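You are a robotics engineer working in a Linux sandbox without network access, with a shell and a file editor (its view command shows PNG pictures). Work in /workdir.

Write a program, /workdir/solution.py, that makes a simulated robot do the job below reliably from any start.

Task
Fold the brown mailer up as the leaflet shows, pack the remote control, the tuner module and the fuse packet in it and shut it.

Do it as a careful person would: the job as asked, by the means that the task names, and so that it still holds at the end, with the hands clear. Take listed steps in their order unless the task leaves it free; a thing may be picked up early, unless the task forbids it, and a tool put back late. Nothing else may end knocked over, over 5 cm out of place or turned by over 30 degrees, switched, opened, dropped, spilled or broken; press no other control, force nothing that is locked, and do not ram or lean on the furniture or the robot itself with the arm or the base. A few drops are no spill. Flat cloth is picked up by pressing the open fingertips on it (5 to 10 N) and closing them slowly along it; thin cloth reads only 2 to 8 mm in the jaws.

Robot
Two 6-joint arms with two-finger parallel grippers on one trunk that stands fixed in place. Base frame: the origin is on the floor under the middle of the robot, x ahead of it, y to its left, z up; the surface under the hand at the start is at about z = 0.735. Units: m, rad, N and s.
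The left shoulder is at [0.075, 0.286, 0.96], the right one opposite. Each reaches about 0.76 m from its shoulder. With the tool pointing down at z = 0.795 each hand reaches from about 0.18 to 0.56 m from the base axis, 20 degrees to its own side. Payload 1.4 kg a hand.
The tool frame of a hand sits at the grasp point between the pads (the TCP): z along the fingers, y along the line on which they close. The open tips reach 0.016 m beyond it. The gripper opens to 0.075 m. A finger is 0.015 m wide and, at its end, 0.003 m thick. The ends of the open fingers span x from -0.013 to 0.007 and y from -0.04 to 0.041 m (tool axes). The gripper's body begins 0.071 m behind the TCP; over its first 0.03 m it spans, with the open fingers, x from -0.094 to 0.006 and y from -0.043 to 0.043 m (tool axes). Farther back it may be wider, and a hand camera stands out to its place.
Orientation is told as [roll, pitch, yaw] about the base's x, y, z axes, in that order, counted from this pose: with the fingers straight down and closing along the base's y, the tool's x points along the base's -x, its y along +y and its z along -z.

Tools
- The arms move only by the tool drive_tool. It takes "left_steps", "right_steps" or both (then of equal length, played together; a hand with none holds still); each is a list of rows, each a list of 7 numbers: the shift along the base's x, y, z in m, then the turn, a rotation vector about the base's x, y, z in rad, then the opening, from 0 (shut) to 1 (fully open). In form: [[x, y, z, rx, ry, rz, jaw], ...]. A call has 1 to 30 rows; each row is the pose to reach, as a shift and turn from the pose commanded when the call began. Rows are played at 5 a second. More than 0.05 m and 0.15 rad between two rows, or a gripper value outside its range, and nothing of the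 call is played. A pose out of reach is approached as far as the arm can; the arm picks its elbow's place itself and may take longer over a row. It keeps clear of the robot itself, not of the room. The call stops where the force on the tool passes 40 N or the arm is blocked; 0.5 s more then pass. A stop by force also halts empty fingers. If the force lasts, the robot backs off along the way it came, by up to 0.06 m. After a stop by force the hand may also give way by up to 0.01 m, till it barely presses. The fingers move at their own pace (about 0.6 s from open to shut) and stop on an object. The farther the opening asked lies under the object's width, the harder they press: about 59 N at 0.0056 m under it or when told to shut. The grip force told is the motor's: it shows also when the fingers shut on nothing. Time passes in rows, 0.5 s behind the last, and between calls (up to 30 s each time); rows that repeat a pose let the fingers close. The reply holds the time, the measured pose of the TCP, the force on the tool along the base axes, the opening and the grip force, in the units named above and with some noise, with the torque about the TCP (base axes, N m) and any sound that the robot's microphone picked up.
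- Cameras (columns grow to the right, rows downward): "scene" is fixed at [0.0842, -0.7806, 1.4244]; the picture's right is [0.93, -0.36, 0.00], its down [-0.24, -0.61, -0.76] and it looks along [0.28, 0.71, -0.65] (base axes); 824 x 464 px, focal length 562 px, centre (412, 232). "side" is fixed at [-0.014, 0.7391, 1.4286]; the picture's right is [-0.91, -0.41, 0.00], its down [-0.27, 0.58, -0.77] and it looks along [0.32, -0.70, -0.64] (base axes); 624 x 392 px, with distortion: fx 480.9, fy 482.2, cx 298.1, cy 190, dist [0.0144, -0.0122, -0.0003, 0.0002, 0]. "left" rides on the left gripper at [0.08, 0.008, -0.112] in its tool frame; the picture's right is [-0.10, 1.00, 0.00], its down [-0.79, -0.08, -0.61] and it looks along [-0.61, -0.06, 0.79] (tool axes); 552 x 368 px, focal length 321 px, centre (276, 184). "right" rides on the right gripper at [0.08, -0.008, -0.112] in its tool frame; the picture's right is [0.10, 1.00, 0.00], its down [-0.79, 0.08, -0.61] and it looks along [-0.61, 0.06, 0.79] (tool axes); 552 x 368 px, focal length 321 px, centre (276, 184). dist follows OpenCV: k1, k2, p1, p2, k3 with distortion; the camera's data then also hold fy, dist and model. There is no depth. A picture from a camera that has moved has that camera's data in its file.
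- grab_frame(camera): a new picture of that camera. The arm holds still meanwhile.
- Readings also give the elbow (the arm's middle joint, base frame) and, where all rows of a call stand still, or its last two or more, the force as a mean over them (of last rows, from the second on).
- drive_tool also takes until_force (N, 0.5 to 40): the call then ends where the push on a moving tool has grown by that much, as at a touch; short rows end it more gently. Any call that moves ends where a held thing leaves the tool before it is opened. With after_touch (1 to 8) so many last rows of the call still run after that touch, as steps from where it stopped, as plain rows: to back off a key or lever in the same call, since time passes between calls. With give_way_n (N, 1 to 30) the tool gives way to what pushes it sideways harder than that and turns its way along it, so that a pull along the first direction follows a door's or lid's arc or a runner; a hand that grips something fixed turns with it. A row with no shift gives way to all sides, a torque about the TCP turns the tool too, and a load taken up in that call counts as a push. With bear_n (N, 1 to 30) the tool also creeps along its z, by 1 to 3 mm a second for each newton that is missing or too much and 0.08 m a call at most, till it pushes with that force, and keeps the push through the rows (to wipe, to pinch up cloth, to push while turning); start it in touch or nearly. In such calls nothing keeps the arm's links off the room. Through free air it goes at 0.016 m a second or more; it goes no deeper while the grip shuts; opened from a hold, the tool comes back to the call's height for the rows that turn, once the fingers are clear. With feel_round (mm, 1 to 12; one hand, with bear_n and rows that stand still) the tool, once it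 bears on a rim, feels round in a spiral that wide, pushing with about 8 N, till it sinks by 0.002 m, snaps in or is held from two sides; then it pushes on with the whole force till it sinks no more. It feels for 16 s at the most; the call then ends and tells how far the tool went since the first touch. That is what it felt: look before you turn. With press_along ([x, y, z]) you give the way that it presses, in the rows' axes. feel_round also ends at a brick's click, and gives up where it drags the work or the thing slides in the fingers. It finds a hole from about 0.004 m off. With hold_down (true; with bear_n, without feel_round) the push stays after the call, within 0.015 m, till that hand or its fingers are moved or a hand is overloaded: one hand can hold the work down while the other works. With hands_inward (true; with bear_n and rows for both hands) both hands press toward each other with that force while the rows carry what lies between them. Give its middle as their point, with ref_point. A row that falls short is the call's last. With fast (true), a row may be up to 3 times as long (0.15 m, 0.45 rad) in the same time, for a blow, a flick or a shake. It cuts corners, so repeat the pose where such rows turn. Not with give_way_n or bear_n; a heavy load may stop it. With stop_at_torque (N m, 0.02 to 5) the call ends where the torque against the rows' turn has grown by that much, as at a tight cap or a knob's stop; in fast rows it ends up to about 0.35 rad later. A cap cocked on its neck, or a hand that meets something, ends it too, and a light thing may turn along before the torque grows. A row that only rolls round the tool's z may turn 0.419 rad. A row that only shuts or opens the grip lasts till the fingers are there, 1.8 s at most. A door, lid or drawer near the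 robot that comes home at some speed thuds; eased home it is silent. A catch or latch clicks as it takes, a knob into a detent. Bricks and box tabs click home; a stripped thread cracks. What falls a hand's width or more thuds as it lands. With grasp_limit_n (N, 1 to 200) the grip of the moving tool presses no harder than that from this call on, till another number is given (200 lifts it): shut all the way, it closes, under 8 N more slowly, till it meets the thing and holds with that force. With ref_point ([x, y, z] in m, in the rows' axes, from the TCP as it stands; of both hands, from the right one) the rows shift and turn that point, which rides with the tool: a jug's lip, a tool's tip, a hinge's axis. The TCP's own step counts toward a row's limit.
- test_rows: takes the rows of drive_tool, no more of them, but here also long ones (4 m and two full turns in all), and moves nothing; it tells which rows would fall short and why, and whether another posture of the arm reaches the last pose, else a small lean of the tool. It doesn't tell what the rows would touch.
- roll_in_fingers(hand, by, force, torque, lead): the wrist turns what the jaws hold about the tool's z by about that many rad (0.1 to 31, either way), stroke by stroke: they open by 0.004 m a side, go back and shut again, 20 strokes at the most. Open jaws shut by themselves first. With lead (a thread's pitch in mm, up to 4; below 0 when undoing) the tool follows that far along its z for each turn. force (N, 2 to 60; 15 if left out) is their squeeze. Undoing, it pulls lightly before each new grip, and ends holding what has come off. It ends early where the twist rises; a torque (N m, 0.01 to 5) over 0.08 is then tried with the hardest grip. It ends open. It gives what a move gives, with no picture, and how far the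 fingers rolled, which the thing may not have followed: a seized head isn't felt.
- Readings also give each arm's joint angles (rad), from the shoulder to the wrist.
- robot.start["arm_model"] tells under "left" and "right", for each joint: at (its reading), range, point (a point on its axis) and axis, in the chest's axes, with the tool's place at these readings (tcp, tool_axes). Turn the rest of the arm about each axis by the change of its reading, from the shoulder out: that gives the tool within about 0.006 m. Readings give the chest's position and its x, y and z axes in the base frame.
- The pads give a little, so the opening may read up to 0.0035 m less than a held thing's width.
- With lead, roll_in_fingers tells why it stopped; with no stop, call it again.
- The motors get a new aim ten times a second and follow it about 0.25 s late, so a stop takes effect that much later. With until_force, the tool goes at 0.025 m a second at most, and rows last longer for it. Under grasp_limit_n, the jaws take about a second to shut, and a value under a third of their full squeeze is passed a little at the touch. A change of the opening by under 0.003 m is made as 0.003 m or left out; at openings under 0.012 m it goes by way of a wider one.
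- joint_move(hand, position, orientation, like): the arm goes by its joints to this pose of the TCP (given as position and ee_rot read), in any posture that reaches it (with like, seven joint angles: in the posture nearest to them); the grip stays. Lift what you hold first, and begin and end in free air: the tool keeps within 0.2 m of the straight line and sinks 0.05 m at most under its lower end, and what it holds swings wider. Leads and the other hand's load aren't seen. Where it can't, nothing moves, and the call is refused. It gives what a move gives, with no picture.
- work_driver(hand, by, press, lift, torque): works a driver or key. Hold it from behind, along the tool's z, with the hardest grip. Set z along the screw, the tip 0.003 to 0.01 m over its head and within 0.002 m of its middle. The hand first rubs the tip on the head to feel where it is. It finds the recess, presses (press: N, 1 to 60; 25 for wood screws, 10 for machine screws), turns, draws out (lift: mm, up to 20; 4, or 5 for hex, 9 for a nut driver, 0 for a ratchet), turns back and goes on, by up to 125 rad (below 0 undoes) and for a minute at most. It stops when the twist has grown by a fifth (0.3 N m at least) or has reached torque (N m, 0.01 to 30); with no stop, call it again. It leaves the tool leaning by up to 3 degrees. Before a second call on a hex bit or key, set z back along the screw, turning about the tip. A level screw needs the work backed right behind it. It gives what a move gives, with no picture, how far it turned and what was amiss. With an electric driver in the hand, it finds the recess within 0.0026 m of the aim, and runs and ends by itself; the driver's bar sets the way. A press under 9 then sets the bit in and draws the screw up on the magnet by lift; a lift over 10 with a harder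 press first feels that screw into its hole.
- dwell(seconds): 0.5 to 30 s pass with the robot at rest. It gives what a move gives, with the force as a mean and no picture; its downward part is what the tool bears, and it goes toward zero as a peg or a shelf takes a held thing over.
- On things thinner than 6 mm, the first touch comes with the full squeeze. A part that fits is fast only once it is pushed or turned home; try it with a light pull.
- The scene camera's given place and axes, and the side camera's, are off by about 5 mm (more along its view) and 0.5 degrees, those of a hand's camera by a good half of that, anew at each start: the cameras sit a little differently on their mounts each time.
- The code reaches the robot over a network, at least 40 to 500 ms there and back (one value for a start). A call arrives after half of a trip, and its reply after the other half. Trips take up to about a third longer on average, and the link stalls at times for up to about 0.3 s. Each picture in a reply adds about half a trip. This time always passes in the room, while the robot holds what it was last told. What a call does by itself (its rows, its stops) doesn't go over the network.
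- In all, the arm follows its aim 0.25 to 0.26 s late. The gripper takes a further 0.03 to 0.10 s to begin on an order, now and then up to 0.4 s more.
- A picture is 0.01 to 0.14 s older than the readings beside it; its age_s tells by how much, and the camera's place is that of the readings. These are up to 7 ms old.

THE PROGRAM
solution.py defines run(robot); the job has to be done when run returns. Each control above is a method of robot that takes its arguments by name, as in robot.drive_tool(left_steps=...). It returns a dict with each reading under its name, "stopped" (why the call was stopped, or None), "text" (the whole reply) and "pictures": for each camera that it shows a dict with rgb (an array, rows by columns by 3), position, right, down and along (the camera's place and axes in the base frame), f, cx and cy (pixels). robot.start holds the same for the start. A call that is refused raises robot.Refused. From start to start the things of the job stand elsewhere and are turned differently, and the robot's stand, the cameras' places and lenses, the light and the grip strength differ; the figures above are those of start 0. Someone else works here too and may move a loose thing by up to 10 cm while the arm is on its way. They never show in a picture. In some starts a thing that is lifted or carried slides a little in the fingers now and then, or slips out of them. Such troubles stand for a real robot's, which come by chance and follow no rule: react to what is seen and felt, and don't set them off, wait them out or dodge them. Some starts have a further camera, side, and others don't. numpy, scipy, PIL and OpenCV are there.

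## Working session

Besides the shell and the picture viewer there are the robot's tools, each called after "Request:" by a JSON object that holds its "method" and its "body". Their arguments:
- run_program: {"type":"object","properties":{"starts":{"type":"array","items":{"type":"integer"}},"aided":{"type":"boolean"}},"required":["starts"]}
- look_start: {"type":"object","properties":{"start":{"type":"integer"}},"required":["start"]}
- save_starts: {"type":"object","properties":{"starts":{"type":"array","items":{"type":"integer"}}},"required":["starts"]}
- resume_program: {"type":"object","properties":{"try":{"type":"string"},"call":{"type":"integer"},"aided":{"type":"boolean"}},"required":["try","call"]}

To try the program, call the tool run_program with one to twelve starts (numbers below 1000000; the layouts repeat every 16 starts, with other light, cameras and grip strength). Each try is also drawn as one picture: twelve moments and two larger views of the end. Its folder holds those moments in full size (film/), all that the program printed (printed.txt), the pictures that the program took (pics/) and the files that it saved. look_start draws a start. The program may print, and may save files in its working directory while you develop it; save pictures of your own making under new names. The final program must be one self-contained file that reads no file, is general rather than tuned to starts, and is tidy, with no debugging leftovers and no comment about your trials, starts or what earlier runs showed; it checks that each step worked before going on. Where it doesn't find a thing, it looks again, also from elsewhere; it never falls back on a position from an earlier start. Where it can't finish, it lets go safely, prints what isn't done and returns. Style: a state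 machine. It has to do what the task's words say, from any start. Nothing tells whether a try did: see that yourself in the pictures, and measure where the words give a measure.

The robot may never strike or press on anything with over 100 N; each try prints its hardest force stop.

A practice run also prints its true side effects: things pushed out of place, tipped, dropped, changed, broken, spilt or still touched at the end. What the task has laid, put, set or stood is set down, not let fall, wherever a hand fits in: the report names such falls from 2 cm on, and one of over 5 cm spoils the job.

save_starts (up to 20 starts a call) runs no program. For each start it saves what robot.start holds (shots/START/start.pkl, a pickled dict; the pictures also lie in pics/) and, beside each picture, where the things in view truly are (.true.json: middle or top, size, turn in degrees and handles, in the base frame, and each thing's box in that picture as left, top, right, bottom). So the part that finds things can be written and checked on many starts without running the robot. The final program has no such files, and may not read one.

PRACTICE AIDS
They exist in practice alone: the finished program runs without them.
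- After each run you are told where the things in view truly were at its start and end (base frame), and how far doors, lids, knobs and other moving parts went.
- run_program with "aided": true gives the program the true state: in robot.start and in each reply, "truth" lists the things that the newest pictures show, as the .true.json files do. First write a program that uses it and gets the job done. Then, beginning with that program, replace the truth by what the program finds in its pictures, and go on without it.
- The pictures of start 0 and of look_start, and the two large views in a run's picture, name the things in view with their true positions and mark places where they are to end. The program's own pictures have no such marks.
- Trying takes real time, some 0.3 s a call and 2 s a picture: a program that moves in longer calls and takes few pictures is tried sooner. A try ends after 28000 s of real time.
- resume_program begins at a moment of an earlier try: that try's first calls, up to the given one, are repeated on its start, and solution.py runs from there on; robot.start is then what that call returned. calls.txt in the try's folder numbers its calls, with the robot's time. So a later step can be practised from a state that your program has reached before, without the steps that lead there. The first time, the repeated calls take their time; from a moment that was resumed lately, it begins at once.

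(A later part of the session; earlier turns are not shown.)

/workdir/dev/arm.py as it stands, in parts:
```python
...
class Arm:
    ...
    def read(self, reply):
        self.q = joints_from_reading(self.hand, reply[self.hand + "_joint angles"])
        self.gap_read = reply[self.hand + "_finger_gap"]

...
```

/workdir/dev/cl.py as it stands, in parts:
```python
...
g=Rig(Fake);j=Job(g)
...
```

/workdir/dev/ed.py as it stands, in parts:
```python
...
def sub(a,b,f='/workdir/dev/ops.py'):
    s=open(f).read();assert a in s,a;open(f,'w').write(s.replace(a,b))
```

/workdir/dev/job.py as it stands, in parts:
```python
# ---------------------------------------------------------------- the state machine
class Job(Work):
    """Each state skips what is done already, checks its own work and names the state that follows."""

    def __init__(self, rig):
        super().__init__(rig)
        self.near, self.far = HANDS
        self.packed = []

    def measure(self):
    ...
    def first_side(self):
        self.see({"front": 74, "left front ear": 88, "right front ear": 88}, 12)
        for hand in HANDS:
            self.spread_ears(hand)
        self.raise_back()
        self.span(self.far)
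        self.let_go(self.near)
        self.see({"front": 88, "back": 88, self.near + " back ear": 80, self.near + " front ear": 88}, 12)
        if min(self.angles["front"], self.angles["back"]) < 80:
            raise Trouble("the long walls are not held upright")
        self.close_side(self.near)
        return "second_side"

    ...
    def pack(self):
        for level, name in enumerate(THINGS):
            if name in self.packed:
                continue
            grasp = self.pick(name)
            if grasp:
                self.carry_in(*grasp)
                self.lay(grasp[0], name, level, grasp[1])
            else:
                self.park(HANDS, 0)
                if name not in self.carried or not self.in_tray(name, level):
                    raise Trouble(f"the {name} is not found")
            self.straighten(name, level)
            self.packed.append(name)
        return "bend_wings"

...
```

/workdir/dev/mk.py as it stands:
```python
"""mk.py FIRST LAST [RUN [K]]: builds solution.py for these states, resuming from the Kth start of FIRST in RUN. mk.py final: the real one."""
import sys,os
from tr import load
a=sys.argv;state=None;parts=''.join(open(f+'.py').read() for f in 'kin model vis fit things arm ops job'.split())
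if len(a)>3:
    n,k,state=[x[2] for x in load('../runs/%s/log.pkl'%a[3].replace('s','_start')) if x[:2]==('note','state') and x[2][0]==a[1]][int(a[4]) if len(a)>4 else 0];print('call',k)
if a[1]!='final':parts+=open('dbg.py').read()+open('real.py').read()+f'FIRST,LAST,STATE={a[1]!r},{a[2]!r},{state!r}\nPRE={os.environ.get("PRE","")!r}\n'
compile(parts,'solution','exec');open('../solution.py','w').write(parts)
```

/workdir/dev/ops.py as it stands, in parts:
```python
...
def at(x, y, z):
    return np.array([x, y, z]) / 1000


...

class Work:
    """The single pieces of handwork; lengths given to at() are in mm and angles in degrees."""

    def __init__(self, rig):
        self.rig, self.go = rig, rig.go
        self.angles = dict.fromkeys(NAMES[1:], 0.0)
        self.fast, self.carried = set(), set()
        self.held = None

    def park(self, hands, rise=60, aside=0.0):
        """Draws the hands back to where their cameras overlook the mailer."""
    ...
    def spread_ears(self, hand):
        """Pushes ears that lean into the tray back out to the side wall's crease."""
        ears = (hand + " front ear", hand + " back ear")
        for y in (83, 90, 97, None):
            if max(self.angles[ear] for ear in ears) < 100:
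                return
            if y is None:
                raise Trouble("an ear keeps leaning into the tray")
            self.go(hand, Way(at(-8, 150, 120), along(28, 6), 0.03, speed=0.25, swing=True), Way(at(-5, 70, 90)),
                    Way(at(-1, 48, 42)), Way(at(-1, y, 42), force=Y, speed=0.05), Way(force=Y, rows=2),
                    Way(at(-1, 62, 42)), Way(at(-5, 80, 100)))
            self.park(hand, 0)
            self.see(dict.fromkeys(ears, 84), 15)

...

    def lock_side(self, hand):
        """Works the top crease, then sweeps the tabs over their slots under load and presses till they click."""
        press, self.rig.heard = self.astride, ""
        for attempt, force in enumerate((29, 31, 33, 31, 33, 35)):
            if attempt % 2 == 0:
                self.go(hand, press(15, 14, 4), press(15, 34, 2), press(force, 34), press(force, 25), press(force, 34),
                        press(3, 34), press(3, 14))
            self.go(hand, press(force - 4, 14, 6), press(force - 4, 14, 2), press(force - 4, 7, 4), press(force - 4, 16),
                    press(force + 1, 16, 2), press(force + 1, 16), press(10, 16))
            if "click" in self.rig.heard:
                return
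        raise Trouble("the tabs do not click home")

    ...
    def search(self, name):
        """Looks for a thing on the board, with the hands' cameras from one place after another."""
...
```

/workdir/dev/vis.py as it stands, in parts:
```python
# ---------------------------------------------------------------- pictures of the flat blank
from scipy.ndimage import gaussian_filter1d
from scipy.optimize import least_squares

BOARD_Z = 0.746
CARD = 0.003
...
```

```bash
cd /workdir/dev && cat fit.py things.py dbg.py real.py many.sh s1.py lg.sh
```

```text
# ---------------------------------------------------------------- pictures of the mailer as it is folded
NAMES = list(PANELS)
FIGURES = ["x", "y", "yaw"] + NAMES[1:]
MAP_CORNER = np.array([-0.135, -0.255])
BOARD = np.array([(-0.1, -0.33, 0), (0.24, -0.33, 0), (0.24, 0.33, 0), (-0.1, 0.33, 0)])


def map_blank():
    """The flat blank as a picture of panel numbers, one pixel to a millimetre; 255 where there is no card."""
    image = np.full((510, 445), 255, np.uint8)
    for i, name in enumerate(NAMES):
        cv2.fillPoly(image, [((PANELS[name][3][:, :2] - MAP_CORNER) * 1000).round().astype(np.int32)], i)
    return image


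BLANK_MAP = map_blank()


def panel_at(points):
    cell = np.clip((points[..., :2] - MAP_CORNER) * 1000 + 0.5, 0, [444, 509]).astype(int)
    return BLANK_MAP[cell[..., 1], cell[..., 0]]


def panel_rims():
    """Points along the rim of each panel: the panel, the point, its outward normal and the panel next to it."""
    rows = []
    for i, name in enumerate(NAMES):
        outline = PANELS[name][3]
        for a, b in zip(outline, np.roll(outline, -1, 0)):
            n, normal = int(np.linalg.norm(b - a) / 0.005), np.cross(unit(b - a), [0, 0, 1])
            for p in np.linspace(a, b, 2 * n + 1)[1::2]:
                rows.append((i, p, -normal if panel_at(p + 0.002 * normal) == i else normal))
    panel, points, normals = map(np.array, zip(*rows))
    return panel, points, normals, panel_at(points + 0.004 * normals)


def carriers(name):
    return [name] + carriers(PANELS[name][0]) if name else []


EDGE_PANEL, EDGE, EDGE_NORMAL, EDGE_NEXT = panel_rims()
CARRIED = np.array([[hinge in carriers(name) for hinge in NAMES] for name in NAMES])


class Shape:
    """The mailer in the robot's frame, for values of its FIGURES (mm and degrees)."""

    def __init__(self, figures):
        origin, B = place([figures[0] / 1000, figures[1] / 1000, np.radians(figures[2])])
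        frames = folded(dict(zip(FIGURES, figures)))
        self.R = B @ np.array([frames[name][0] for name in NAMES])
        self.t = np.array([frames[name][1] for name in NAMES]) @ B.T + origin
        self.outlines = [PANELS[name][3] @ R.T + t for name, R, t in zip(NAMES, self.R, self.t)]
        self.points, self.normals = self.carry(EDGE_PANEL, EDGE), self.R[EDGE_PANEL, :, 2]
        self.outward = self.carry(EDGE_PANEL, EDGE + EDGE_NORMAL) - self.points
        self.tangents = np.cross(self.normals, self.outward)
        beside = np.where(EDGE_NEXT == 255, EDGE_PANEL, EDGE_NEXT)
        self.stands_out = ((EDGE_NEXT == 255) | ((self.R[beside, :, 2] * self.normals).sum(1) < 0.6)
                           | (np.linalg.norm(self.carry(beside, EDGE) - self.points, axis=1) > 0.03))

    def carry(self, panels, points):
        return np.einsum("nij,nj->ni", self.R[panels], points) + self.t[panels]

    def hidden(self, points, eye):
        """Which of the points have a panel between them and the eye."""
        eye = (eye - self.t)[:, None] @ self.R - [0, 0, CARD / 2]
        points = (points - self.t[:, None]) @ self.R - [0, 0, CARD / 2]
        panel, point = np.nonzero(points[..., 2] * np.sign(eye[..., 2]) < -0.0007)
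        a, b = eye[panel, 0], points[panel, point]
        met = panel_at(a + (b - a) * a[:, 2:] / (a - b)[:, 2:]) == panel
        return np.bincount(point[met], minlength=points.shape[1]) > 0

    def cover(self, view, height):
        """Hides in a view what the panels cover of a level at this height."""
        for outline in self.outlines:
            if outline[:, 2].max() > height:
                view.hide(np.maximum(outline, [-np.inf, -np.inf, height]), 2)

    def rims(self, view):
        """The rim points that a view shows: their numbers, places, pixels, outward normals and lengths in pixels."""
        sight = view.C - self.points
        facing = (sight * self.normals).sum(1) / np.linalg.norm(sight, axis=1)
        points = self.points + self.normals * np.sign(facing)[:, None] * CARD / 2
        uv = view.project(points)
        index = np.nonzero(self.stands_out & (np.abs(facing) > 0.06) & (sight @ view.R[:, 2] < -0.06)
                           & (view.sample(view.free, uv[None])[0] > 0.99))[0]
        index = index[~self.hidden(points[index], view.C)]
        points, uv = points[index], uv[index]
        normals = (view.project(points + 0.005 * self.tangents[index]) - uv)[:, ::-1] * [1, -1]
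        lengths = np.linalg.norm(normals, axis=1) + 1e-9
        return index, points, uv, normals * (-np.sign(facing[index]) / lengths)[:, None], np.minimum(lengths, 6)

    def levers(self, index, points, ways):
        """How far these rim points go along their ways when each figure grows by one."""
        hinges = self.carry(slice(None), np.array([PANELS[name][1] for name in NAMES]))
        axes = np.einsum("nij,nj->ni", self.R, [(0, 0, 1)] + [PANELS[name][2] for name in NAMES[1:]])
        turns = (np.cross(axes, points[:, None] - hinges) * ways[:, None]).sum(2) * CARRIED[EDGE_PANEL[index]]
        return np.hstack([ways[:, :2] / 1000, np.radians(turns)])


class Evidence:
    """What a view tells about the mailer: where it shows card, and where edges of each direction."""

    def __init__(self, view, shape):
        self.view, self.moved = view, np.zeros(6)
        self.card = np.clip((view.tint - view.grey - 0.12) / 0.2, 0, 1)
        board = np.zeros(self.card.shape, np.float32)
        corners = cv2.convexHull(np.clip(view.project(BOARD + shape.t[0]), -5e3, 5e3).astype(np.int32))
        cv2.fillConvexPoly(board, corners, 1)
        lit = np.clip(view.smooth[..., 1] / 30 - 0.7, 0, 1)
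        gain = (self.card * (0.3 + 0.7 * board) - 1.5 * (1 - self.card) * lit) * view.free
        self.gain = cv2.resize(gain, None, fx=0.25, fy=0.25, interpolation=cv2.INTER_AREA)
        soft = cv2.GaussianBlur(np.dstack([view.log[..., 1], 1.5 * view.tint]), (0, 0), 0.9)
        gx, gy = (cv2.Sobel(soft, -1, *d, scale=0.125)[::2, ::2] for d in ((1, 0), (0, 1)))
        slopes = np.array([np.hypot(*(gx * np.cos(a) + gy * np.sin(a)).transpose(2, 0, 1))
                           for a in np.arange(8, dtype=np.float32) * np.pi / 8])
        edges = np.clip((slopes - np.roll(slopes, 4, 0) - 0.012) / 0.035, 0, 1)
        self.edges = np.array([cv2.GaussianBlur(cv2.dilate(e, np.ones((2, 2))), (0, 0), 0.8) for e in edges])

    def score(self, shape):
        cover = np.zeros(self.gain.shape, np.uint8)
        for outline in shape.outlines:
            corners = np.clip(self.view.project(outline), -5e3, 5e3) * 4 - 6
            cv2.fillPoly(cover, [corners.astype(np.int32)], 1, shift=4)
        _, _, uv, normals, lengths = shape.rims(self.view)
        direction = np.round(np.arctan2(normals[:, 1], normals[:, 0]) * 8 / np.pi).astype(int) % 8
        column, row = (uv / 2).astype(int).T
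        return 1.2 * self.gain[cover > 0].sum() + lengths @ (self.edges[direction, row, column] - 0.35)

    def misses(self, shape, reach):
        """How far the picture's edges lie from the rims, with weights, and how figures and camera move the rims."""
        view = self.view
        index, points, uv, normals, lengths = shape.rims(view)
        if len(index) < 3:
            return index[:0], np.zeros(0), np.zeros(0), np.zeros(0), np.zeros((0, len(FIGURES) + 6))
        s = np.arange(-reach - 2, reach + 2.01, 0.25)
        line = uv[:, None] + normals[:, None] * s[:, None]
        beside = normals[:, None, ::-1] * [1, -1] * lengths[:, None, None] / 3
        colour = sum(view.sample(view.log, line + k * beside) for k in (-1, 0, 1)) / 3
        slope = 4 * gaussian_filter1d(colour, 2.5, axis=1, order=1)
        slope = np.hypot(slope[..., 1], 1.5 * (slope[..., 0] - slope[..., 2]))
        free = cv2.erode((view.sample(view.free, line) > 0.99).astype(np.uint8), np.ones((1, 9), np.uint8))
        peak = (slope >= np.roll(slope, 1, 1)) & (slope >= np.roll(slope, -1, 1)) & (np.abs(s) <= reach)
        edge = np.clip((slope - 0.02) / 0.05, 0, 1) * peak * free * view.sample(self.card, line - 2.5 * normals[:, None])
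        k = (edge * np.exp(-0.7 * (np.cumsum(edge, 1) - edge) - (s / reach) ** 2)).argmax(1)
        ways = np.array([((view.project(points + 1e-5 * e) - uv) * normals).sum(1) * 1e5 for e in np.eye(3)]).T
        levers = np.hstack([shape.levers(index, points, ways), -ways, np.cross(ways, points - view.C)])
        return index, s[k], edge[np.arange(len(k)), k], lengths, levers


class Fit:
    """The figures of the mailer that fit some views best, given what is expected of each and how loosely."""

    def __init__(self, views, expected, spread):
        self.expected, self.spread, self.figures = expected, spread, expected.copy()
        shape = Shape(expected)
        self.evidence = [Evidence(view, shape) for view in views]
        loose = [i for i in range(3, len(FIGURES)) if spread[i] > 5]
        for i in [0, 1, 2] + loose + [0, 1, 2]:
            self.scan(i)
        self.refine((7, 5, 3))
        for i in loose:
            self.scan(i, 12)
        self.refine((4, 3, 2.5, 2.5))

    def score(self, figures):
        shape = Shape(figures)
        return (sum(evidence.score(shape) for evidence in self.evidence)
                - 8 * np.log1p(((figures - self.expected) / self.spread) ** 2).sum())

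    def scan(self, i, loyalty=3):
        """Tries all likely values of one figure."""
        n = int(min(3 * self.spread[i], 150) / 3)
        values = self.figures[i] + 3 * np.arange(-n, n + 1)
        values = values[(i < 3) | (values == self.figures[i]) | ((values > -12) & (values < 150))]
        tries = np.tile(self.figures, (len(values), 1))
        tries[:, i] = values
        self.figures = tries[np.argmax([self.score(f) + loyalty * (f[i] == self.figures[i]) for f in tries])]

    def refine(self, reaches):
        """Draws the rims onto the edges nearby, letting each camera give a little."""
        n = len(FIGURES)
        for reach in reaches:
            shape, parts = Shape(self.figures), []
            for j, evidence in enumerate(self.evidence):
                *part, levers = evidence.misses(shape, reach)
                J = np.zeros((len(levers), n + 6 * len(self.evidence)))
                J[:, :n], J[:, n + 6 * j:n + 6 * j + 6] = levers[:, :n], levers[:, n:]
                parts.append((*part, J))
            index, miss, found, lengths, J = map(np.concatenate, zip(*parts))
            off = np.concatenate([self.figures - self.expected] + [e.moved for e in self.evidence])
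            prior = np.concatenate([self.spread] + [np.repeat(e.view.loose, 3) for e in self.evidence]) ** -2.0
            step, scale = np.zeros(len(off)), reach / 3
            for width in (3, 2, 1, 1):
                weight = found * lengths / (1 + ((miss - J @ step) / (width * scale)) ** 2) / (25 * scale ** 2)
                info = J.T @ (J * weight[:, None]) + np.diag(prior)
                step = np.linalg.solve(info, J.T @ (weight * miss) - prior * off)
            self.figures = self.figures + step[:n]
            for evidence, shift in zip(self.evidence, step[n:].reshape(-1, 6)):
                view, evidence.moved = evidence.view, evidence.moved + shift
                view.C, view.R = view.C + shift[:3], rexp(shift[3:]) @ view.R
        met = lengths * (found > 0.2) * (np.abs(miss - J @ step) < 1.5)
        self.quality = met.sum() / (lengths.sum() + 50)
        self.support = dict(zip(NAMES, np.bincount(EDGE_PANEL[index], met, len(NAMES))
                                / (np.bincount(EDGE_PANEL[index], lengths, len(NAMES)) + 10)))
        self.doubt = np.sqrt(np.diag(np.linalg.inv(info))[:n])


# ---------------------------------------------------------------- pictures of the things to pack
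THINGS = {"remote control": (0.041, 0.145, 0.013), "tuner module": (0.046, 0.082, 0.016),
          "fuse packet": (0.040, 0.062, 0.016)}
LAYER = 0.016


def match_top(views, name, centre, reach, cell, yaws):
    """The place and yaw where a thing's top stands out best on all four sides, and how well it does."""
    width, length = (int(round(size / 2 / cell)) for size in THINGS[name][:2])
    band, n = 2 if cell > 0.002 else 3, int(reach / cell) + length + 4
    a, b = np.meshgrid(*[cell * np.arange(-n, n + 1)] * 2, indexing="ij")
    step, best = np.sign(np.arange(band, -band - 1, -1))[:, None] / band, (-1, centre, 0.0)
    maps = []
    for view in views:
        uv = view.project(centre + np.stack([a, b, 0 * a], -1))
        log, tint = view.sample(view.log, uv), view.sample(view.tint, uv) - view.grey
        if name == "fuse packet":
            value, suits = log[..., 2] - np.clip(tint, -0.6, 0.5), tint < -0.35
        else:
            value, suits = log[..., 1] - 2 * np.maximum(np.abs(tint - 0.03) - 0.16, 0), np.abs(tint - 0.05) < 0.25
        maps.append(np.dstack([value, suits, view.sample(view.free, uv)]).astype(np.float32))
    for yaw in yaws:
        turn, sides, shown = cv2.getRotationMatrix2D((n, n), -np.degrees(yaw), 1), 0, 0
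        for image in maps:
            value, suits, free = cv2.split(cv2.warpAffine(image, turn, a.shape))
            free = cv2.erode((free > 0.99).astype(np.float32), np.ones((2 * band + 1,) * 2))
            parts = []
            for axis, kernel, half, size in ((0, step, length, (2 * width - 1, 1)), (1, step.T, width, (1, 2 * length - 1))):
                drop = cv2.filter2D(value, -1, kernel)
                pair = np.array([cv2.blur(drop / (np.abs(drop) + 0.2) * free, size), cv2.blur(free, size)])
                parts += [np.roll(pair, -s * half, axis + 1) * np.float32([s, 1])[:, None, None] for s in (1, -1)]
            parts.append([cv2.blur(x, (2 * width - 1, 2 * length - 1)) for x in ((1.6 * suits - 0.8) * free, free)])
            sides, shown = sides + np.array(parts)[:, 0], shown + np.array(parts)[:, 1]
        sides = sides / (shown + 0.15)
        score = (sides.mean(0) + sides.min(0)) / 2 - (np.hypot(a, b) > reach)
        i, j = np.unravel_index(score.argmax(), score.shape)
        if score[i, j] > best[0]:
            best = (score[i, j], centre + rz(yaw) @ [a[i, j], b[i, j], 0], yaw)
    return best


def find_thing(views, name, centre, reach):
    """The middle of a thing's top and its yaw, if it lies within reach of centre with its top at that height."""
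    _, spot, yaw = match_top(views, name, centre, reach, 0.003, np.radians(np.arange(0, 180, 7.5)))
    score, spot, yaw = match_top(views, name, spot, 0.01, 0.001, yaw + np.radians(np.arange(-7.5, 8, 1.5)))
    return (spot, yaw) if score > 0.37 else None


import pickle,time
SHORT={'front wall':'front','back wall':'back','lid':'lid','tuck flap':'flap'}
for h in HANDS: SHORT.update({h+' front ear':h+' front ear',h+' back ear':h+' back ear',h+' lid wing':h+' wing',h+' outer wall':h+' outer',h+' wall top':h+' top',h+' inner wall':h+' inner'})
class Spy:
    """Development wrapper: logs every call with the truth."""
    verbose=False
    def __init__(s,robot,f=None):
        s._r=robot;s.start=robot.start;s.Refused=robot.Refused;s.f=f or open('log.txt','w');s.p=None if f else open('log.pkl','wb');s.T={};s.t=0;s.n=0;s._see(robot.start);s.shown={}
        s._d('start',{},robot.start)
    def _d(s,*x):
        if s.p: pickle.dump(x,s.p);s.p.flush()
    def _see(s,r):
        s.fresh={SHORT.get(t['name'].replace('brown mailer ',''),t['name']):t for t in r.get('truth',[])};s.T.update(s.fresh);s.t=r.get('t',s.t)
    def __getattr__(s,n):
        def f(**k):
            s.n+=1;r=getattr(s._r,n)(**k);s._see(r);s._d(n,k,r)
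            if n not in('grab_frame','test_rows'):
                ex=[l for l in r['text'].split('\n') if not l.startswith(('t:','left_','right_','chest','stop')) and 'allow a turn' not in l]
                if s.verbose: s.say('   ',s.angles(),*[h[0]+mm(np.array(r[h+'_contact_force'])/1e3)+'%.0f'%(r[h+'_finger_gap']*1e3) for h in HANDS])
                if ex or r['stopped']: s.say('!',r['stopped'] or '',*ex)
            return r
        return f
    def say(s,*a): print('%.0f'%s.t,*a,file=s.f,flush=True)
    def dump(s,tag,x): s._d('note',tag,x)
    def angles(s):
        o=[]
        for k,t in s.T.items():
            if 'now' in t and abs(t['now']-s.shown.get(k,0))>2.5: s.shown[k]=t['now'];o.append((''.join(w[0] for w in k.split()) if ' ' in k else k)+'=%.0f'%t['now'])
        return ' '.join(o)
    def pose(s): b=s.T['brown mailer'];return np.array([*b['centre'][:2],np.radians((b['yaw']+180)%180-90)])
def mm(v): return '('+','.join('%.0f'%(x*1e3) for x in v)+')'
def note(g,tag):
    r=g.robot;p=r.pose();b=r.T['brown mailer']
    r.say(tag,*[h[0]+mm(g.at(h)[0]-g.at(h,True)[0])+'F()' for h in HANDS],mm([*p[:2],b['centre'][2]-.747]),'%.0f'%np.degrees(p[2]),r.angles())


import inspect,traceback,base64,builtins
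class Stop(Exception):pass
def short(k):return ''.join(w[0] for w in k.split()) if ' ' in k else k
_Fit=Fit
def Fit(views,expected,spread):
    cams=[(v.name,v.C,v.R,v.grey) for v in views];f=_Fit(views,expected,spread);r=SPY;g=RIG
    if AIDED:r.dwell(seconds=.5)
    st=[x.function for x in inspect.stack()[2:4]];true=f.figures.copy()
    if AIDED:
        if not hasattr(g,'offset'):g.offset=g.pose-r.pose()
        p=r.pose()+g.offset;true=np.array([p[0]*1e3,p[1]*1e3,np.degrees(p[2])]+[r.fresh[k]['now'] if k in r.fresh else f.figures[i+3] for i,k in enumerate(FIGURES[3:])])
    else:r.T.update({k:{'now':a} for k,a in zip(FIGURES[3:],true[3:])})
    e=f.figures-true
    r.say(st[0],'(%.0f,%.0f,%.0f)'%tuple(true[:3]),r.angles(),*['q%.2f'%f.quality]*int(f.quality<.68),*['?%s%+.0f'%(short(FIGURES[k]),e[k]) for k in range(19) if abs(e[k])>(3.5,3.5,1.5,3,5)[min(k,4)]])
    r.dump('see',dict(tag=st[0],fresh=list(r.fresh),true=true,expected=expected,spread=spread,got=f.figures,cams=cams,arms={h:(a.q,a.heading,a.errors,a.gap_read) for h,a in g.arms.items()},pose=np.array([*true[:2]/1e3,np.radians(true[2])])))
    return f
_look=Rig.look
def look(s,c):v=_look(s,c);v.name=c;return v
Rig.look=look
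_find=find_thing
def find_thing(views,name,centre,reach):
    f=_find(views,name,centre,reach);t=SPY.T.get(name)
    SPY.dump('find',dict(name=name,centre=centre,reach=reach,cams=[(v.name,v.C,v.R,v.grey,np.packbits(v.free>.5)) for v in views],got=f))
    SPY.say('find',name[:4],reach,f and (mm(f[0][:2]-t['centre'][:2]-RIG.offset[:2])+'%.0f'%((np.degrees(f[1])-t['yaw'])%180-90) if t else '')+' at'+mm(f[0][:2]-RIG.pose[:2]));return f
def print(*a,**k):
    if 'file' in k:builtins.print(*a,**k)
    else:SPY.say('TROUBLE',*a,[f.name for f in traceback.extract_tb(__import__('sys').exc_info()[2])][2:5])
def run(robot):
    global SPY,RIG,AIDED
    r=SPY=Spy(robot);AIDED='truth' in robot.start
    if STATE:
        g=RIG=Rig.__new__(Rig);g.robot=r;j=Job(g);A,G,JJ,r.T,r.n=pickle.loads(base64.b64decode(STATE));g.__dict__.update(G);j.__dict__.update(JJ);g.arms={};r.angles()
        for h in HANDS:g.arms[h]=Arm.__new__(Arm);g.arms[h].__dict__.update(A[h])
    else:g=RIG=Rig(r);j=Job(g)
    names=list(STATES)
    def wrap(n,f):
        def state(s):
            r.dump('state',(n,r.n,base64.b64encode(pickle.dumps(({h:a.__dict__ for h,a in g.arms.items()},{k:v for k,v in g.__dict__.items() if k not in('robot','arms')},{k:v for k,v in j.__dict__.items() if k not in('rig','go')},r.T,r.n))).decode()))
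            if n=='place_blank':r.say('cal',[(len(a.sights),round(a.misfit)) for a in g.arms.values()],list(g.greys)[2:])
            if names.index(n)>names.index(LAST):raise Stop
            r.say('==',n,r.n);return f(s)
        return state
    exec(PRE,globals(),dict(r=r,g=g,j=j))
    for n in names:setattr(Job,n,wrap(n,getattr(Job,n)))
    try:r.say('END',j.work(FIRST))
    except Stop:r.say('END stop')
    except Exception:r.say('CRASH',traceback.format_exc()[-500:])
# many.sh "layouts" first last lines
for n in $1; do echo $n; done | xargs -P2 -I{} sh -c "OMP_NUM_THREADS=1 FR=/tmp/f{}.pkl python3 s1.py {} $2 $3 > /tmp/o{} 2>&1"
for n in $1; do echo "-- $n"; sed -E 's/ l\([^)]*\)F\([^)]*\) r\([^)]*\)F\([^)]*\)//; s/TOUCH //; s/["{}'"'"']//g' /tmp/o$n | tail -n ${4:-99} | cut -c1-150; done
"""s1.py LAYOUT FIRST LAST: runs these states in the surrogate, from the saved state before FIRST."""
from sur import *
import inspect,traceback
for f in('vis','fit','things','arm','ops','job','dbg'):exec(compile(open(f'/workdir/dev/{f}.py').read(),f,'exec'))
class J(Job):
    def locate(s,views,n,centre,reach,floor=BOARD_Z):
        t=s.rig.robot.T[n];return (np.array([*t['centre'][:2],floor+.002]),np.radians(t['yaw']+90)) if np.linalg.norm(t['centre'][:2]-centre[:2])<reach else None
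    def pry(s,hands,hinge,inward,*a,**k):
        Job.pry(s,hands,hinge,inward,*a,**k)
        if inward[0] and sim.angles()['front']<3:sim.setbox({'front':24});s.rig.robot.dwell(seconds=.2)
    def see(s,*a,**k):
        r=s.rig.robot;g=s.rig;N=r._r.rng.standard_normal
        g.pose=r.pose()+noise*N(3)*[1e-3,1e-3,.005];s.angles.update({k:t['now']+noise*N() for k,t in r.T.items() if 'now' in t});note(g,inspect.stack()[1].function)
n=int(sys.argv[1]);names=list(STATES);a=names.index(sys.argv[2]);b=names.index(sys.argv[3]);noise=float(os.environ.get('NOISE',0));TRIES=int(os.environ.get('TRIES',1))
sim=Sim(n,seed=n);sim.every=.2;g=Rig(Spy(sim,sys.stdout));j=J(g);g.pose=g.robot.pose();g.look=lambda c:None
for h,arm in g.arms.items():arm.errors[6:9]=noise*1e-3*sim.rng.standard_normal(3);g.resync(h)
j.park(HANDS,0)
MF=('qpos_spring','jnt_stiffness','dof_damping','actuator_forcerange');DF=('qpos','qvel','ctrl');SF=('cmd','gap','hist','peak','latched')
if a>1:
    M,D,t,Ss,g.arms,g.pose,jd=pickle.load(open(f'/tmp/st_{n}_{names[a]}.pkl','rb'));sim.d.time=t;sim.__dict__.update(Ss);j.__dict__.update(jd);sim.frames=[]
    for k in MF:getattr(sim.m,k)[:]=M[k]
    for k in DF:getattr(sim.d,k)[:]=D[k]
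    g.take(g.robot.dwell(seconds=.1));g.robot.angles()
def wrap(name,f):
    def state(s):
        pickle.dump(({k:getattr(sim.m,k).copy() for k in MF},{k:getattr(sim.d,k).copy() for k in DF},sim.d.time,{k:getattr(sim,k) for k in SF},g.arms,g.pose,{k:v for k,v in j.__dict__.items() if k not in('rig','go')}),open(f'/tmp/st_{n}_{name}.pkl','wb'))
        if names.index(name)>b:sys.exit()
        try:return f(s)
        except Trouble as e:print('TROUBLE',[f'{f.name}:{f.lineno}' for f in traceback.extract_tb(e.__traceback__) if f.filename=='ops']);raise
    return state
for k in names:setattr(J,k,wrap(k,getattr(J,k)))
exec(os.environ.get('PRE',''))
try:print('END',j.work(names[a]))
finally: pickle.dump(sim.frames,open(os.environ.get('FR','/tmp/frames.pkl'),'wb'))
# lg.sh RUN [lines] [pattern]: compact logs of all starts of a run
for d in /workdir/runs/$(echo $1 | sed 's/s/_start/; s/^[0-9]*$/&*/'); do echo "-- $(basename $d)"; sed -E 's/\(the readings.*//; s/; the commanded pose is now the measured one//; s/stopped in //; s/the force on the tool passed its limit at//; s/the held thing left the tool/left/' $d/log.txt | grep -v '==' | grep -vE '^[0-9]+ [a-z_]+ \([^)]*\) $' | grep -E "${3:-.}" | tail -n ${2:-99} | cut -c1-220; done
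```

```bash
cd /workdir/dev && cat ed.py && ls /tmp/st_* 2>/dev/null | tr '\n' ' ' && sed -i 's/along(28, 6), 0.03, speed=0.25/along(27, 12), 0.03, speed=0.25/' ops.py && grep -n "def setbox" -A8 sur.py
```

```text
"""put('name', text): replaces a method in ops.py, or adds it at the end."""
import re
def put(text,f='/workdir/dev/ops.py'):
    s=open(f).read()
    for m in re.split(r'(?m)^(?=    def )',text.strip('\n')+'\n')[1:]:
        name=re.match(r'    def (\w+)',m).group(1);m=m.rstrip('\n')+'\n'
        k=re.search(r'(?ms)^    def %s\(.*?(?=\n    def |\n\n\S|\Z)'%name,s)
        s=s[:k.start()]+m+s[k.end():] if k else s.rstrip('\n')+'\n\n'+m
    open(f,'w').write(s)
def sub(a,b,f='/workdir/dev/ops.py'):
    s=open(f).read();assert a in s,a;open(f,'w').write(s.replace(a,b))
/tmp/st_0_back.pkl /tmp/st_0_clasp.pkl /tmp/st_0_fear1.pkl /tmp/st_0_fear2.pkl /tmp/st_0_flap.pkl /tmp/st_0_free.pkl /tmp/st_0_front.pkl /tmp/st_0_lift1.pkl /tmp/st_0_pack.pkl /tmp/st_0_press1.pkl /tmp/st_0_press2.pkl /tmp/st_0_roll1.pkl /tmp/st_0_roll2.pkl /tmp/st_0_side1.pkl /tmp/st_0_side2.pkl /tmp/st_0_span.pkl /tmp/st_0_tuck.pkl /tmp/st_0_wings.pkl /tmp/st_0_wings2.pkl /tmp/st_10_back.pkl /tmp/st_10_clasp.pkl /tmp/st_10_fear1.pkl /tmp/st_10_fear2.pkl /tmp/st_10_flap.pkl /tmp/st_10_free.pkl /tmp/st_10_front.pkl /tmp/st_10_lift1.pkl /tmp/st_10_pack.pkl /tmp/st_10_press1.pkl /tmp/st_10_press2.pkl /tmp/st_10_roll1.pkl /tmp/st_10_roll2.pkl /tmp/st_10_side1.pkl /tmp/st_10_side2.pkl /tmp/st_10_tuck.pkl /tmp/st_10_wings.pkl /tmp/st_10_wings2.pkl /tmp/st_11_back.pkl /tmp/st_11_clasp.pkl /tmp/st_11_fear1.pkl /tmp/st_11_fear2.pkl /tmp/st_11_flap.pkl /tmp/st_11_free.pkl /tmp/st_11_front.pkl /tmp/st_11_lift1.pkl /tmp/st_11_pack.pkl /tmp/st_11_press1.pkl /tmp/st_11_press2.pkl /tmp/st_11_roll1.pkl /tmp/st_11_roll2.pkl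 /tmp/st_11_side1.pkl /tmp/st_11_side2.pkl /tmp/st_11_tuck.pkl /tmp/st_11_wings.pkl /tmp/st_11_wings2.pkl /tmp/st_12_back.pkl /tmp/st_12_clasp.pkl /tmp/st_12_fear1.pkl /tmp/st_12_fear2.pkl /tmp/st_12_flap.pkl /tmp/st_12_free.pkl /tmp/st_12_front.pkl /tmp/st_12_lift1.pkl /tmp/st_12_pack.pkl /tmp/st_12_press1.pkl /tmp/st_12_press2.pkl /tmp/st_12_roll1.pkl /tmp/st_12_roll2.pkl /tmp/st_12_side1.pkl /tmp/st_12_side2.pkl /tmp/st_12_tuck.pkl /tmp/st_12_wings.pkl /tmp/st_12_wings2.pkl /tmp/st_13_back.pkl /tmp/st_13_clasp.pkl /tmp/st_13_fear1.pkl /tmp/st_13_fear2.pkl /tmp/st_13_flap.pkl /tmp/st_13_free.pkl /tmp/st_13_front.pkl /tmp/st_13_lift1.pkl /tmp/st_13_pack.pkl /tmp/st_13_press1.pkl /tmp/st_13_press2.pkl /tmp/st_13_roll1.pkl /tmp/st_13_roll2.pkl /tmp/st_13_side1.pkl /tmp/st_13_side2.pkl /tmp/st_13_tuck.pkl /tmp/st_13_wings.pkl /tmp/st_13_wings2.pkl /tmp/st_14_back.pkl /tmp/st_14_centre.pkl /tmp/st_14_clasp.pkl /tmp/st_14_fear1.pkl /tmp/st_14_fear2.pkl /tmp/st_14_flap.pkl /tmp/st_14_free.pkl /tmp/st_14_front.pkl /tmp/st_14_lift1.pkl /tmp/st_14_pack.pkl /tmp/st_14_press1.pkl /tmp/st_14_press2.pkl /tmp/st_14_roll1.pkl /tmp/st_14_roll2.pkl /tmp/st_14_shut.pkl /tmp/st_14_side1.pkl /tmp/st_14_side2.pkl /tmp/st_14_tuck.pkl /tmp/st_14_wings.pkl /tmp/st_14_wings2.pkl /tmp/st_15_back.pkl /tmp/st_15_clasp.pkl /tmp/st_15_fear1.pkl /tmp/st_15_fear2.pkl /tmp/st_15_flap.pkl /tmp/st_15_free.pkl /tmp/st_15_front.pkl /tmp/st_15_lift1.pkl /tmp/st_15_pack.pkl /tmp/st_15_press1.pkl /tmp/st_15_press2.pkl /tmp/st_15_roll1.pkl /tmp/st_15_roll2.pkl /tmp/st_15_side1.pkl /tmp/st_15_side2.pkl /tmp/st_15_tuck.pkl /tmp/st_15_wings.pkl /tmp/st_15_wings2.pkl /tmp/st_1_back.pkl /tmp/st_1_bend_flap.pkl /tmp/st_1_bend_wings.pkl /tmp/st_1_centre.pkl /tmp/st_1_clasp.pkl /tmp/st_1_crease_sides.pkl /tmp/st_1_fear1.pkl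 /tmp/st_1_fear2.pkl /tmp/st_1_first_side.pkl /tmp/st_1_flap.pkl /tmp/st_1_free.pkl /tmp/st_1_front.pkl /tmp/st_1_front_ears_in.pkl /tmp/st_1_front_up.pkl /tmp/st_1_lift1.pkl /tmp/st_1_pack.pkl /tmp/st_1_place_blank.pkl /tmp/st_1_press1.pkl /tmp/st_1_press2.pkl /tmp/st_1_release.pkl /tmp/st_1_roll1.pkl /tmp/st_1_roll2.pkl /tmp/st_1_second_side.pkl /tmp/st_1_shut.pkl /tmp/st_1_side1.pkl /tmp/st_1_side2.pkl /tmp/st_1_span.pkl /tmp/st_1_tuck.pkl /tmp/st_1_wings.pkl /tmp/st_1_wings2.pkl /tmp/st_2_back.pkl /tmp/st_2_centre.pkl /tmp/st_2_clasp.pkl /tmp/st_2_fear1.pkl /tmp/st_2_fear2.pkl /tmp/st_2_flap.pkl /tmp/st_2_free.pkl /tmp/st_2_front.pkl /tmp/st_2_lift1.pkl /tmp/st_2_pack.pkl /tmp/st_2_press1.pkl /tmp/st_2_press2.pkl /tmp/st_2_roll1.pkl /tmp/st_2_roll2.pkl /tmp/st_2_shut.pkl /tmp/st_2_side1.pkl /tmp/st_2_side2.pkl /tmp/st_2_tuck.pkl /tmp/st_2_wings.pkl /tmp/st_2_wings2.pkl /tmp/st_3_back.pkl /tmp/st_3_centre.pkl /tmp/st_3_clasp.pkl /tmp/st_3_fear1.pkl /tmp/st_3_fear2.pkl /tmp/st_3_flap.pkl /tmp/st_3_free.pkl /tmp/st_3_front.pkl /tmp/st_3_lift1.pkl /tmp/st_3_pack.pkl /tmp/st_3_press1.pkl /tmp/st_3_press2.pkl /tmp/st_3_roll1.pkl /tmp/st_3_roll2.pkl /tmp/st_3_shut.pkl /tmp/st_3_side1.pkl /tmp/st_3_side2.pkl /tmp/st_3_span.pkl /tmp/st_3_tuck.pkl /tmp/st_3_wings.pkl /tmp/st_3_wings2.pkl /tmp/st_4_back.pkl /tmp/st_4_centre.pkl /tmp/st_4_clasp.pkl /tmp/st_4_fear1.pkl /tmp/st_4_fear2.pkl /tmp/st_4_flap.pkl /tmp/st_4_free.pkl /tmp/st_4_front.pkl /tmp/st_4_lift1.pkl /tmp/st_4_pack.pkl /tmp/st_4_press1.pkl /tmp/st_4_press2.pkl /tmp/st_4_roll1.pkl /tmp/st_4_roll2.pkl /tmp/st_4_shut.pkl /tmp/st_4_side1.pkl /tmp/st_4_side2.pkl /tmp/st_4_tuck.pkl /tmp/st_4_wings.pkl /tmp/st_4_wings2.pkl /tmp/st_5_back.pkl /tmp/st_5_clasp.pkl /tmp/st_5_fear1.pkl /tmp/st_5_fear2.pkl /tmp/st_5_flap.pkl /tmp/st_5_free.pkl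 /tmp/st_5_front.pkl /tmp/st_5_lift1.pkl /tmp/st_5_pack.pkl /tmp/st_5_press1.pkl /tmp/st_5_press2.pkl /tmp/st_5_roll1.pkl /tmp/st_5_roll2.pkl /tmp/st_5_side1.pkl /tmp/st_5_side2.pkl /tmp/st_5_tuck.pkl /tmp/st_5_wings.pkl /tmp/st_5_wings2.pkl /tmp/st_6_back.pkl /tmp/st_6_centre.pkl /tmp/st_6_clasp.pkl /tmp/st_6_crease_sides.pkl /tmp/st_6_fear1.pkl /tmp/st_6_fear2.pkl /tmp/st_6_flap.pkl /tmp/st_6_free.pkl /tmp/st_6_front.pkl /tmp/st_6_front_ears_in.pkl /tmp/st_6_front_up.pkl /tmp/st_6_lift1.pkl /tmp/st_6_pack.pkl /tmp/st_6_place_blank.pkl /tmp/st_6_press1.pkl /tmp/st_6_press2.pkl /tmp/st_6_roll1.pkl /tmp/st_6_roll2.pkl /tmp/st_6_shut.pkl /tmp/st_6_side1.pkl /tmp/st_6_side2.pkl /tmp/st_6_tuck.pkl /tmp/st_6_wings.pkl /tmp/st_6_wings2.pkl /tmp/st_7_back.pkl /tmp/st_7_clasp.pkl /tmp/st_7_fear1.pkl /tmp/st_7_fear2.pkl /tmp/st_7_flap.pkl /tmp/st_7_free.pkl /tmp/st_7_front.pkl /tmp/st_7_lift1.pkl /tmp/st_7_pack.pkl /tmp/st_7_press1.pkl /tmp/st_7_press2.pkl /tmp/st_7_roll1.pkl /tmp/st_7_roll2.pkl /tmp/st_7_side1.pkl /tmp/st_7_side2.pkl /tmp/st_7_tuck.pkl /tmp/st_7_wings.pkl /tmp/st_7_wings2.pkl /tmp/st_8_back.pkl /tmp/st_8_bend_flap.pkl /tmp/st_8_bend_wings.pkl /tmp/st_8_centre.pkl /tmp/st_8_clasp.pkl /tmp/st_8_crease_sides.pkl /tmp/st_8_ears.pkl /tmp/st_8_fear1.pkl /tmp/st_8_fear2.pkl /tmp/st_8_fears.pkl /tmp/st_8_first_side.pkl /tmp/st_8_flap.pkl /tmp/st_8_flap2.pkl /tmp/st_8_free.pkl /tmp/st_8_front.pkl /tmp/st_8_front_ears_in.pkl /tmp/st_8_front_up.pkl /tmp/st_8_lift1.pkl /tmp/st_8_pack.pkl /tmp/st_8_place_blank.pkl /tmp/st_8_press1.pkl /tmp/st_8_press2.pkl /tmp/st_8_release.pkl /tmp/st_8_roll1.pkl /tmp/st_8_roll2.pkl /tmp/st_8_second_side.pkl /tmp/st_8_shut.pkl /tmp/st_8_side1.pkl /tmp/st_8_side2.pkl /tmp/st_8_span.pkl /tmp/st_8_tuck.pkl /tmp/st_8_wings.pkl /tmp/st_8_wings2.pkl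 /tmp/st_9_back.pkl /tmp/st_9_clasp.pkl /tmp/st_9_fear1.pkl /tmp/st_9_fear2.pkl /tmp/st_9_flap.pkl /tmp/st_9_free.pkl /tmp/st_9_front.pkl /tmp/st_9_lift1.pkl /tmp/st_9_pack.pkl /tmp/st_9_press1.pkl /tmp/st_9_press2.pkl /tmp/st_9_roll1.pkl /tmp/st_9_roll2.pkl /tmp/st_9_side1.pkl /tmp/st_9_side2.pkl /tmp/st_9_tuck.pkl /tmp/st_9_wings.pkl /tmp/st_9_wings2.pkl 66:    def setbox(s,ang,rest=None,pose=None):
67-        for n,a in ang.items():
68-            i=s.cq[s.cn.index(n)];s.d.qpos[i]=np.radians(a);s.m.qpos_spring[i]=np.radians((rest or {}).get(n,a));s.peak[s.cn.index(n)]=.173+s.m.qpos_spring[i]/.55
69-        if pose is not None:s.d.qpos[:7]=[pose[0],pose[1],.746,np.cos(pose[2]/2),0,0,np.sin(pose[2]/2)]
70-    def q(s,h):return s.d.qpos[s.qa[h]:s.qa[h]+6].copy()
71-    def tick(s):
72-        m,d=s.m,s.d;s.hist=(s.hist+[(dict(s.cmd),dict(s.gap))])[-8:];c,g=s.hist[0]
73-        for h in HANDS:
74-            u=s.ua[h];d.ctrl[u:u+6]=c[h];d.ctrl[u+6]+=np.clip((g[h]/2 if g[h]>1e-4 else -.002)-d.ctrl[u+6],-.00125,.00125);v=s.va[h]
```

```bash
cd /workdir/dev && export PRE="sim.setbox({'left front ear':118,'right front ear':112});g.robot.dwell(seconds=.2)" && time sh many.sh "8 1" first_side release 40
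```

```text
-- 8
214 first_side (359,6,-0) -0 lfe=118 rfe=112
222 spread_ears (359,6,-0) -0 
231 spread_ears (359,6,-0) -0 
239 spread_ears (359,6,-0) -0 
TROUBLE [spread_ears:271]
raising the back wall and locking one side wall: an ear keeps leaning into the tray
END first_side
-- 1
198 first_side (392,-103,-0) 0 lfe=118 rfe=112
206 spread_ears (390,-103,-0) 1 
215 spread_ears (390,-102,-0) 1 
223 spread_ears (389,-102,-0) 1 lfe=107
TROUBLE [spread_ears:271]
raising the back wall and locking one side wall: an ear keeps leaning into the tray
END first_side
real	0m2.591s
user	0m4.469s
sys	0m0.100s
```

```bash
cd /workdir/dev && sed -n 71,100p sur.py | cut -c1-260
```

```text
    def tick(s):
        m,d=s.m,s.d;s.hist=(s.hist+[(dict(s.cmd),dict(s.gap))])[-8:];c,g=s.hist[0]
        for h in HANDS:
            u=s.ua[h];d.ctrl[u:u+6]=c[h];d.ctrl[u+6]+=np.clip((g[h]/2 if g[h]>1e-4 else -.002)-d.ctrl[u+6],-.00125,.00125);v=s.va[h]
            load=abs(d.actuator_force[u:u+6]+d.qfrc_gravcomp[v:v+6])
            m.dof_frictionloss[v:v+6]=(np.array([.73,.9,.9,.25,.2,.2])+np.array([0,.17,.17,0,0,0])*load)*s.fr[h]
        q=d.qpos[s.cq];r=m.qpos_spring[s.cq];o=q-r;s.peak=np.maximum(s.peak,abs(q));m.jnt_stiffness[s.cj]=s.My*np.interp(s.peak,[.3,1.2],[1,float(os.environ.get('SOFT',.42))])/(.09+.48*s.peak)
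        m.qpos_spring[s.cq]=r+np.sign(o)*(np.maximum(abs(o)-.09-.48*abs(q),0)+.004*np.maximum(np.minimum(abs(o),.09+.48*abs(q))-.116-.333*abs(q),0))
        for h in HANDS:
            i=[s.cn.index(h+x) for x in(' outer',' top',' inner')];a=q[i];y=.098+.071*np.cos(a[0])+.007*np.cos(a[:2].sum())+.069*np.cos(a.sum())
            if a.sum()>4.3 and y>.088 and a[1]>1.3 and h not in s.latched:s.latched.add(h);s.sound+=' a click'
            if h in s.latched:m.qpos_spring[s.cq[i]]=np.pi/2;m.jnt_stiffness[s.cj[i]]=2.;m.dof_damping[s.cv[i]]=.02;m.dof_armature[s.cv[i]]=3e-4
        mujoco.mj_step(m,d,10)
        for b in m.geom_bodyid[d.contact.geom]:
            n=[m.body(x).name for x in b]
            if any(w in n[0]+n[1] for w in('link','palm','camera')) or all('finger' in x for x in n):s.touch.add('/'.join(n))
        if s.every and round(d.time/.02)%round(s.every/.02)==0:s.snap()
    def wait(s,t):
        for _ in range(round(t/.02)):s.tick()
    def angles(s):return dict(zip(s.cn,np.degrees(s.d.qpos[s.cq])))
    def force(s,h):
        F=np.zeros(3);f=np.zeros(6)
        for i,c in enumerate(s.d.contact):
            for k,sg in((0,-1),(1,1)):
                if s.m.body(s.m.geom_bodyid[c.geom[k]]).name.startswith(h+' finger'):mujoco.mj_contactForce(s.m,s.d,i,f);F+=sg*c.frame.reshape(3,3).T@f[:3]
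        return F
    def reply(s,stopped=None):
        r={'t':s.d.time,'stopped':stopped,'text':'t:'+('\nsound:'+s.sound if s.sound else '')+('\nTOUCH '+str(s.touch) if s.touch else '')};s.touch=set();s.sound=''
        for h in HANDS:
            q=s.q(h)+.0022*np.clip((s.cmd[h]-s.q(h))/.005,-1,1);k=SIDE[h]
```

```bash
cd /workdir/dev && export PRE="
E=('left front ear','right front ear')
sim.setbox(dict(zip(E,(118,112))),dict.fromkeys(E,90))
for e in E: sim.m.dof_frictionloss[sim.cv[sim.cn.index(e)]]=.03
g.robot.dwell(seconds=.2)" && time sh many.sh "8 1" first_side release 40
```

```text
-- 8
215 first_side (359,6,-0) -0 lfe=113 rfe=108
223 spread_ears (358,7,-0) -1 lfe=90 rfe=90
248 raise_back (406,-2,-0) 0 back=88 lbe=87 rbe=88
260 first_side (404,-0,-0) 2 front=91 lbe=94 rbe=91
272 lift_side (404,-0,0) 2 lo=37 li=12
291 !  sound: a click
297 second_side (404,-1,-0) 2 lbe=90 lo=90 lt=91 li=90 rbe=94
309 lift_side (404,-1,-0) 2 front=88 ro=38 ri=9
323 !  sound: a click
339 release (404,-1,-0) 2 rbe=90 ro=90 rt=90 ri=90
-- 1
199 first_side (392,-103,-0) 0 lfe=113 rfe=108
206 spread_ears (390,-100,-0) -0 lfe=90 rfe=90
244 raise_back (405,-59,-0) -0 back=88 lbe=88 rbe=88
256 first_side (405,-58,-0) -0 front=91 rbe=93
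267 lift_side (405,-59,-0) -0 ro=37 ri=12
281 !  sound: a click
293 second_side (405,-58,-0) -1 lbe=95 rbe=90 ro=90 rt=91 ri=90
305 lift_side (405,-58,-0) -1 lo=38 li=10
325 !  sound: a click
335 release (406,-58,-0) -1 front=88 lbe=91 lo=89 lt=90 li=90
348 centre (399,-20,-0) 0 
real	0m11.163s
user	0m20.766s
sys	0m0.084s
```

```bash
cd /workdir/dev && mkdir -p old038 && cp kin.py model.py vis.py fit.py things.py arm.py ops.py job.py old038/ && python3 - <<'EOF'
import re
s=open('ops.py').read()
head,body=s.split('class Work:')
parts=re.split(r'(?m)^(?=    def )',body)[1:]
M={re.match(r'    def (\w+)',m).group(1):m.rstrip('\n')+'\n' for m in parts}
groups=[('class Work:\n    """What all the handwork shares. Lengths given to at() are in mm; angles of creases and leans are in degrees."""\n',
 '__init__ figures see bend check_card park let_go'),
('class Folding(Work):\n    """The handwork that turns the flat blank into a tray."""\n',
 'slide hold pry back_ear pry_side front_wall overfold_front pinch_front front_ear spread_ears ear_grip raise_back span lift_side roll_side astride lock_side centre'),
('class Packing(Work):\n    """The handwork that brings the things into the tray."""\n',
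 'locate in_tray search choose_grasp pick check_held carry_in lay'),
('class Closing(Work):\n    """The handwork on the lid."""\n',
 'edge_grip crease_wings flatten_wings crease_flap tuck press_lid')]
used=[n for _,g in groups for n in g.split()]
assert sorted(used)==sorted(M),set(M)^set(used)
j=open('job.py').read()
def take(name):
    global j
    k=re.search(r'(?ms)^    def %s\(.*?\n\n(?=    def )'%name,j);j=j[:k.start()]+j[k.end():];return k.group(0).rstrip('\n')+'\n'
M['close_side']=take('close_side');M['straighten']=take('straighten')
groups[1]=(groups[1][0],groups[1][1].replace('lock_side','lock_side close_side'));groups[2]=(groups[2][0],groups[2][1]+' straighten')
open('ops.py','w').write(head+'\n\n'.join(h+'\n'+'\n'.join(M[n] for n in g.split()) for h,g in groups))
open('job.py','w').write(j.replace('class Job(Work):','class Job(Folding, Packing, Closing):'))
EOF
python3 - <<'EOF'
import sys;sys.path.insert(0,'/workdir/dev')
from ed import *
D='/workdir/dev/'
sub('import re\n\nimport cv2\nimport numpy as np\n','"""Folds a flat mailer into a box with two arms, packs three things in it and shuts it."""\nimport re\n\nimport cv2\nimport numpy as np\nfrom scipy.ndimage import gaussian_filter1d\nfrom scipy.optimize import least_squares\n',D+'kin.py')
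sub('as Rot\n\nHANDS','as Rot\n\n# ---------------------------------------------------------------- the arms\' geometry\nHANDS',D+'kin.py')
sub('from scipy.ndimage import gaussian_filter1d\nfrom scipy.optimize import least_squares\n\n','',D+'vis.py')
s=open(D+'fit.py').read();i=s.index('        self.support =');open(D+'fit.py','w').write(s[:i])
EOF
grep -n "index" fit.py | tail -8; python3 mk.py final; awk 'length>120' ../solution.py | wc -l;  awk 'length>130' ../solution.py | wc -l; python3 -m pyflakes ../solution.py 2>&1 | head; cat dry.py | head -30 | cut -c1-220
```

```text
95:    def levers(self, index, points, ways):
99:        turns = (np.cross(axes, points[:, None] - hinges) * ways[:, None]).sum(2) * CARRIED[EDGE_PANEL[index]]
135:        index, points, uv, normals, lengths = shape.rims(view)
136:        if len(index) < 3:
137:            return index[:0], np.zeros(0), np.zeros(0), np.zeros(0), np.zeros((0, len(FIGURES) + 6))
149:        levers = np.hstack([shape.levers(index, points, ways), -ways, np.cross(ways, points - view.C)])
150:        return index, s[k], edge[np.arange(len(k)), k], lengths, levers
192:            index, miss, found, lengths, J = map(np.concatenate, zip(*parts))
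35
5
python3.13: No module named pyflakes
"""dry.py [N]: kinematic dry run of all layouts with N samples of arm errors: reach troubles, joint limits, clearance."""
exec(open('cl.py').read())
import inspect,collections
E=pickle.load(open('/tmp/errors.pkl','rb'));M=np.array([-1,1,1,1,-1,-1,1,-1,1]+[1]*6);rng=np.random.default_rng(int(sys.argv[2]) if len(sys.argv)>2 else 0)
pool=[e['left'] for e in E]+[e['right']*M for e in E];bad=collections.defaultdict(list)
def where():return next(f.function for f in inspect.stack(0) if f.filename in('ops','job') )
class G(Rig):
    def resync(s,h):s.arms[h].unsure=False
    def views(s,*a):return []
    def look(s,c):return None
    def play(s,plan,moving):
        w=where()
        for k,(h,a) in enumerate(s.arms.items()):
            a.command=a.q=a.aim;a.gap_read=a.gap
            if a in moving:
                m=np.minimum(plan[:,k,:6]-Q_LOW,Q_HIGH-plan[:,k,:6]).min(0)
                if m.min()<.0125:bad[w,'limit J%d'%(m.argmin()+1)].append(n)
        if w!='park' or s.begun:
          for row in plan[::3]:
            for k,v in clearance(dict(zip(HANDS,row[:,:6]))).items():
                if v<0:bad[w,k.split('-')[-1]].append(n)
        s.begun=True;s.heard='click'
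class J(Job):
    def see(s,bent=(),*a):
        s.angles.update(bent)
        if 'front' in bent and bent['front']<30:s.angles['front']+=bent['front']>9 and 8
    def check_card(s,h):pass
    def check_held(s):pass
    def in_tray(s,*a):return None
    def locate(s,v,name,*a):t=T[name];return np.array([*t['centre'][:2],BOARD_Z+.002])+shift[name],np.radians(t['yaw']+90)
```

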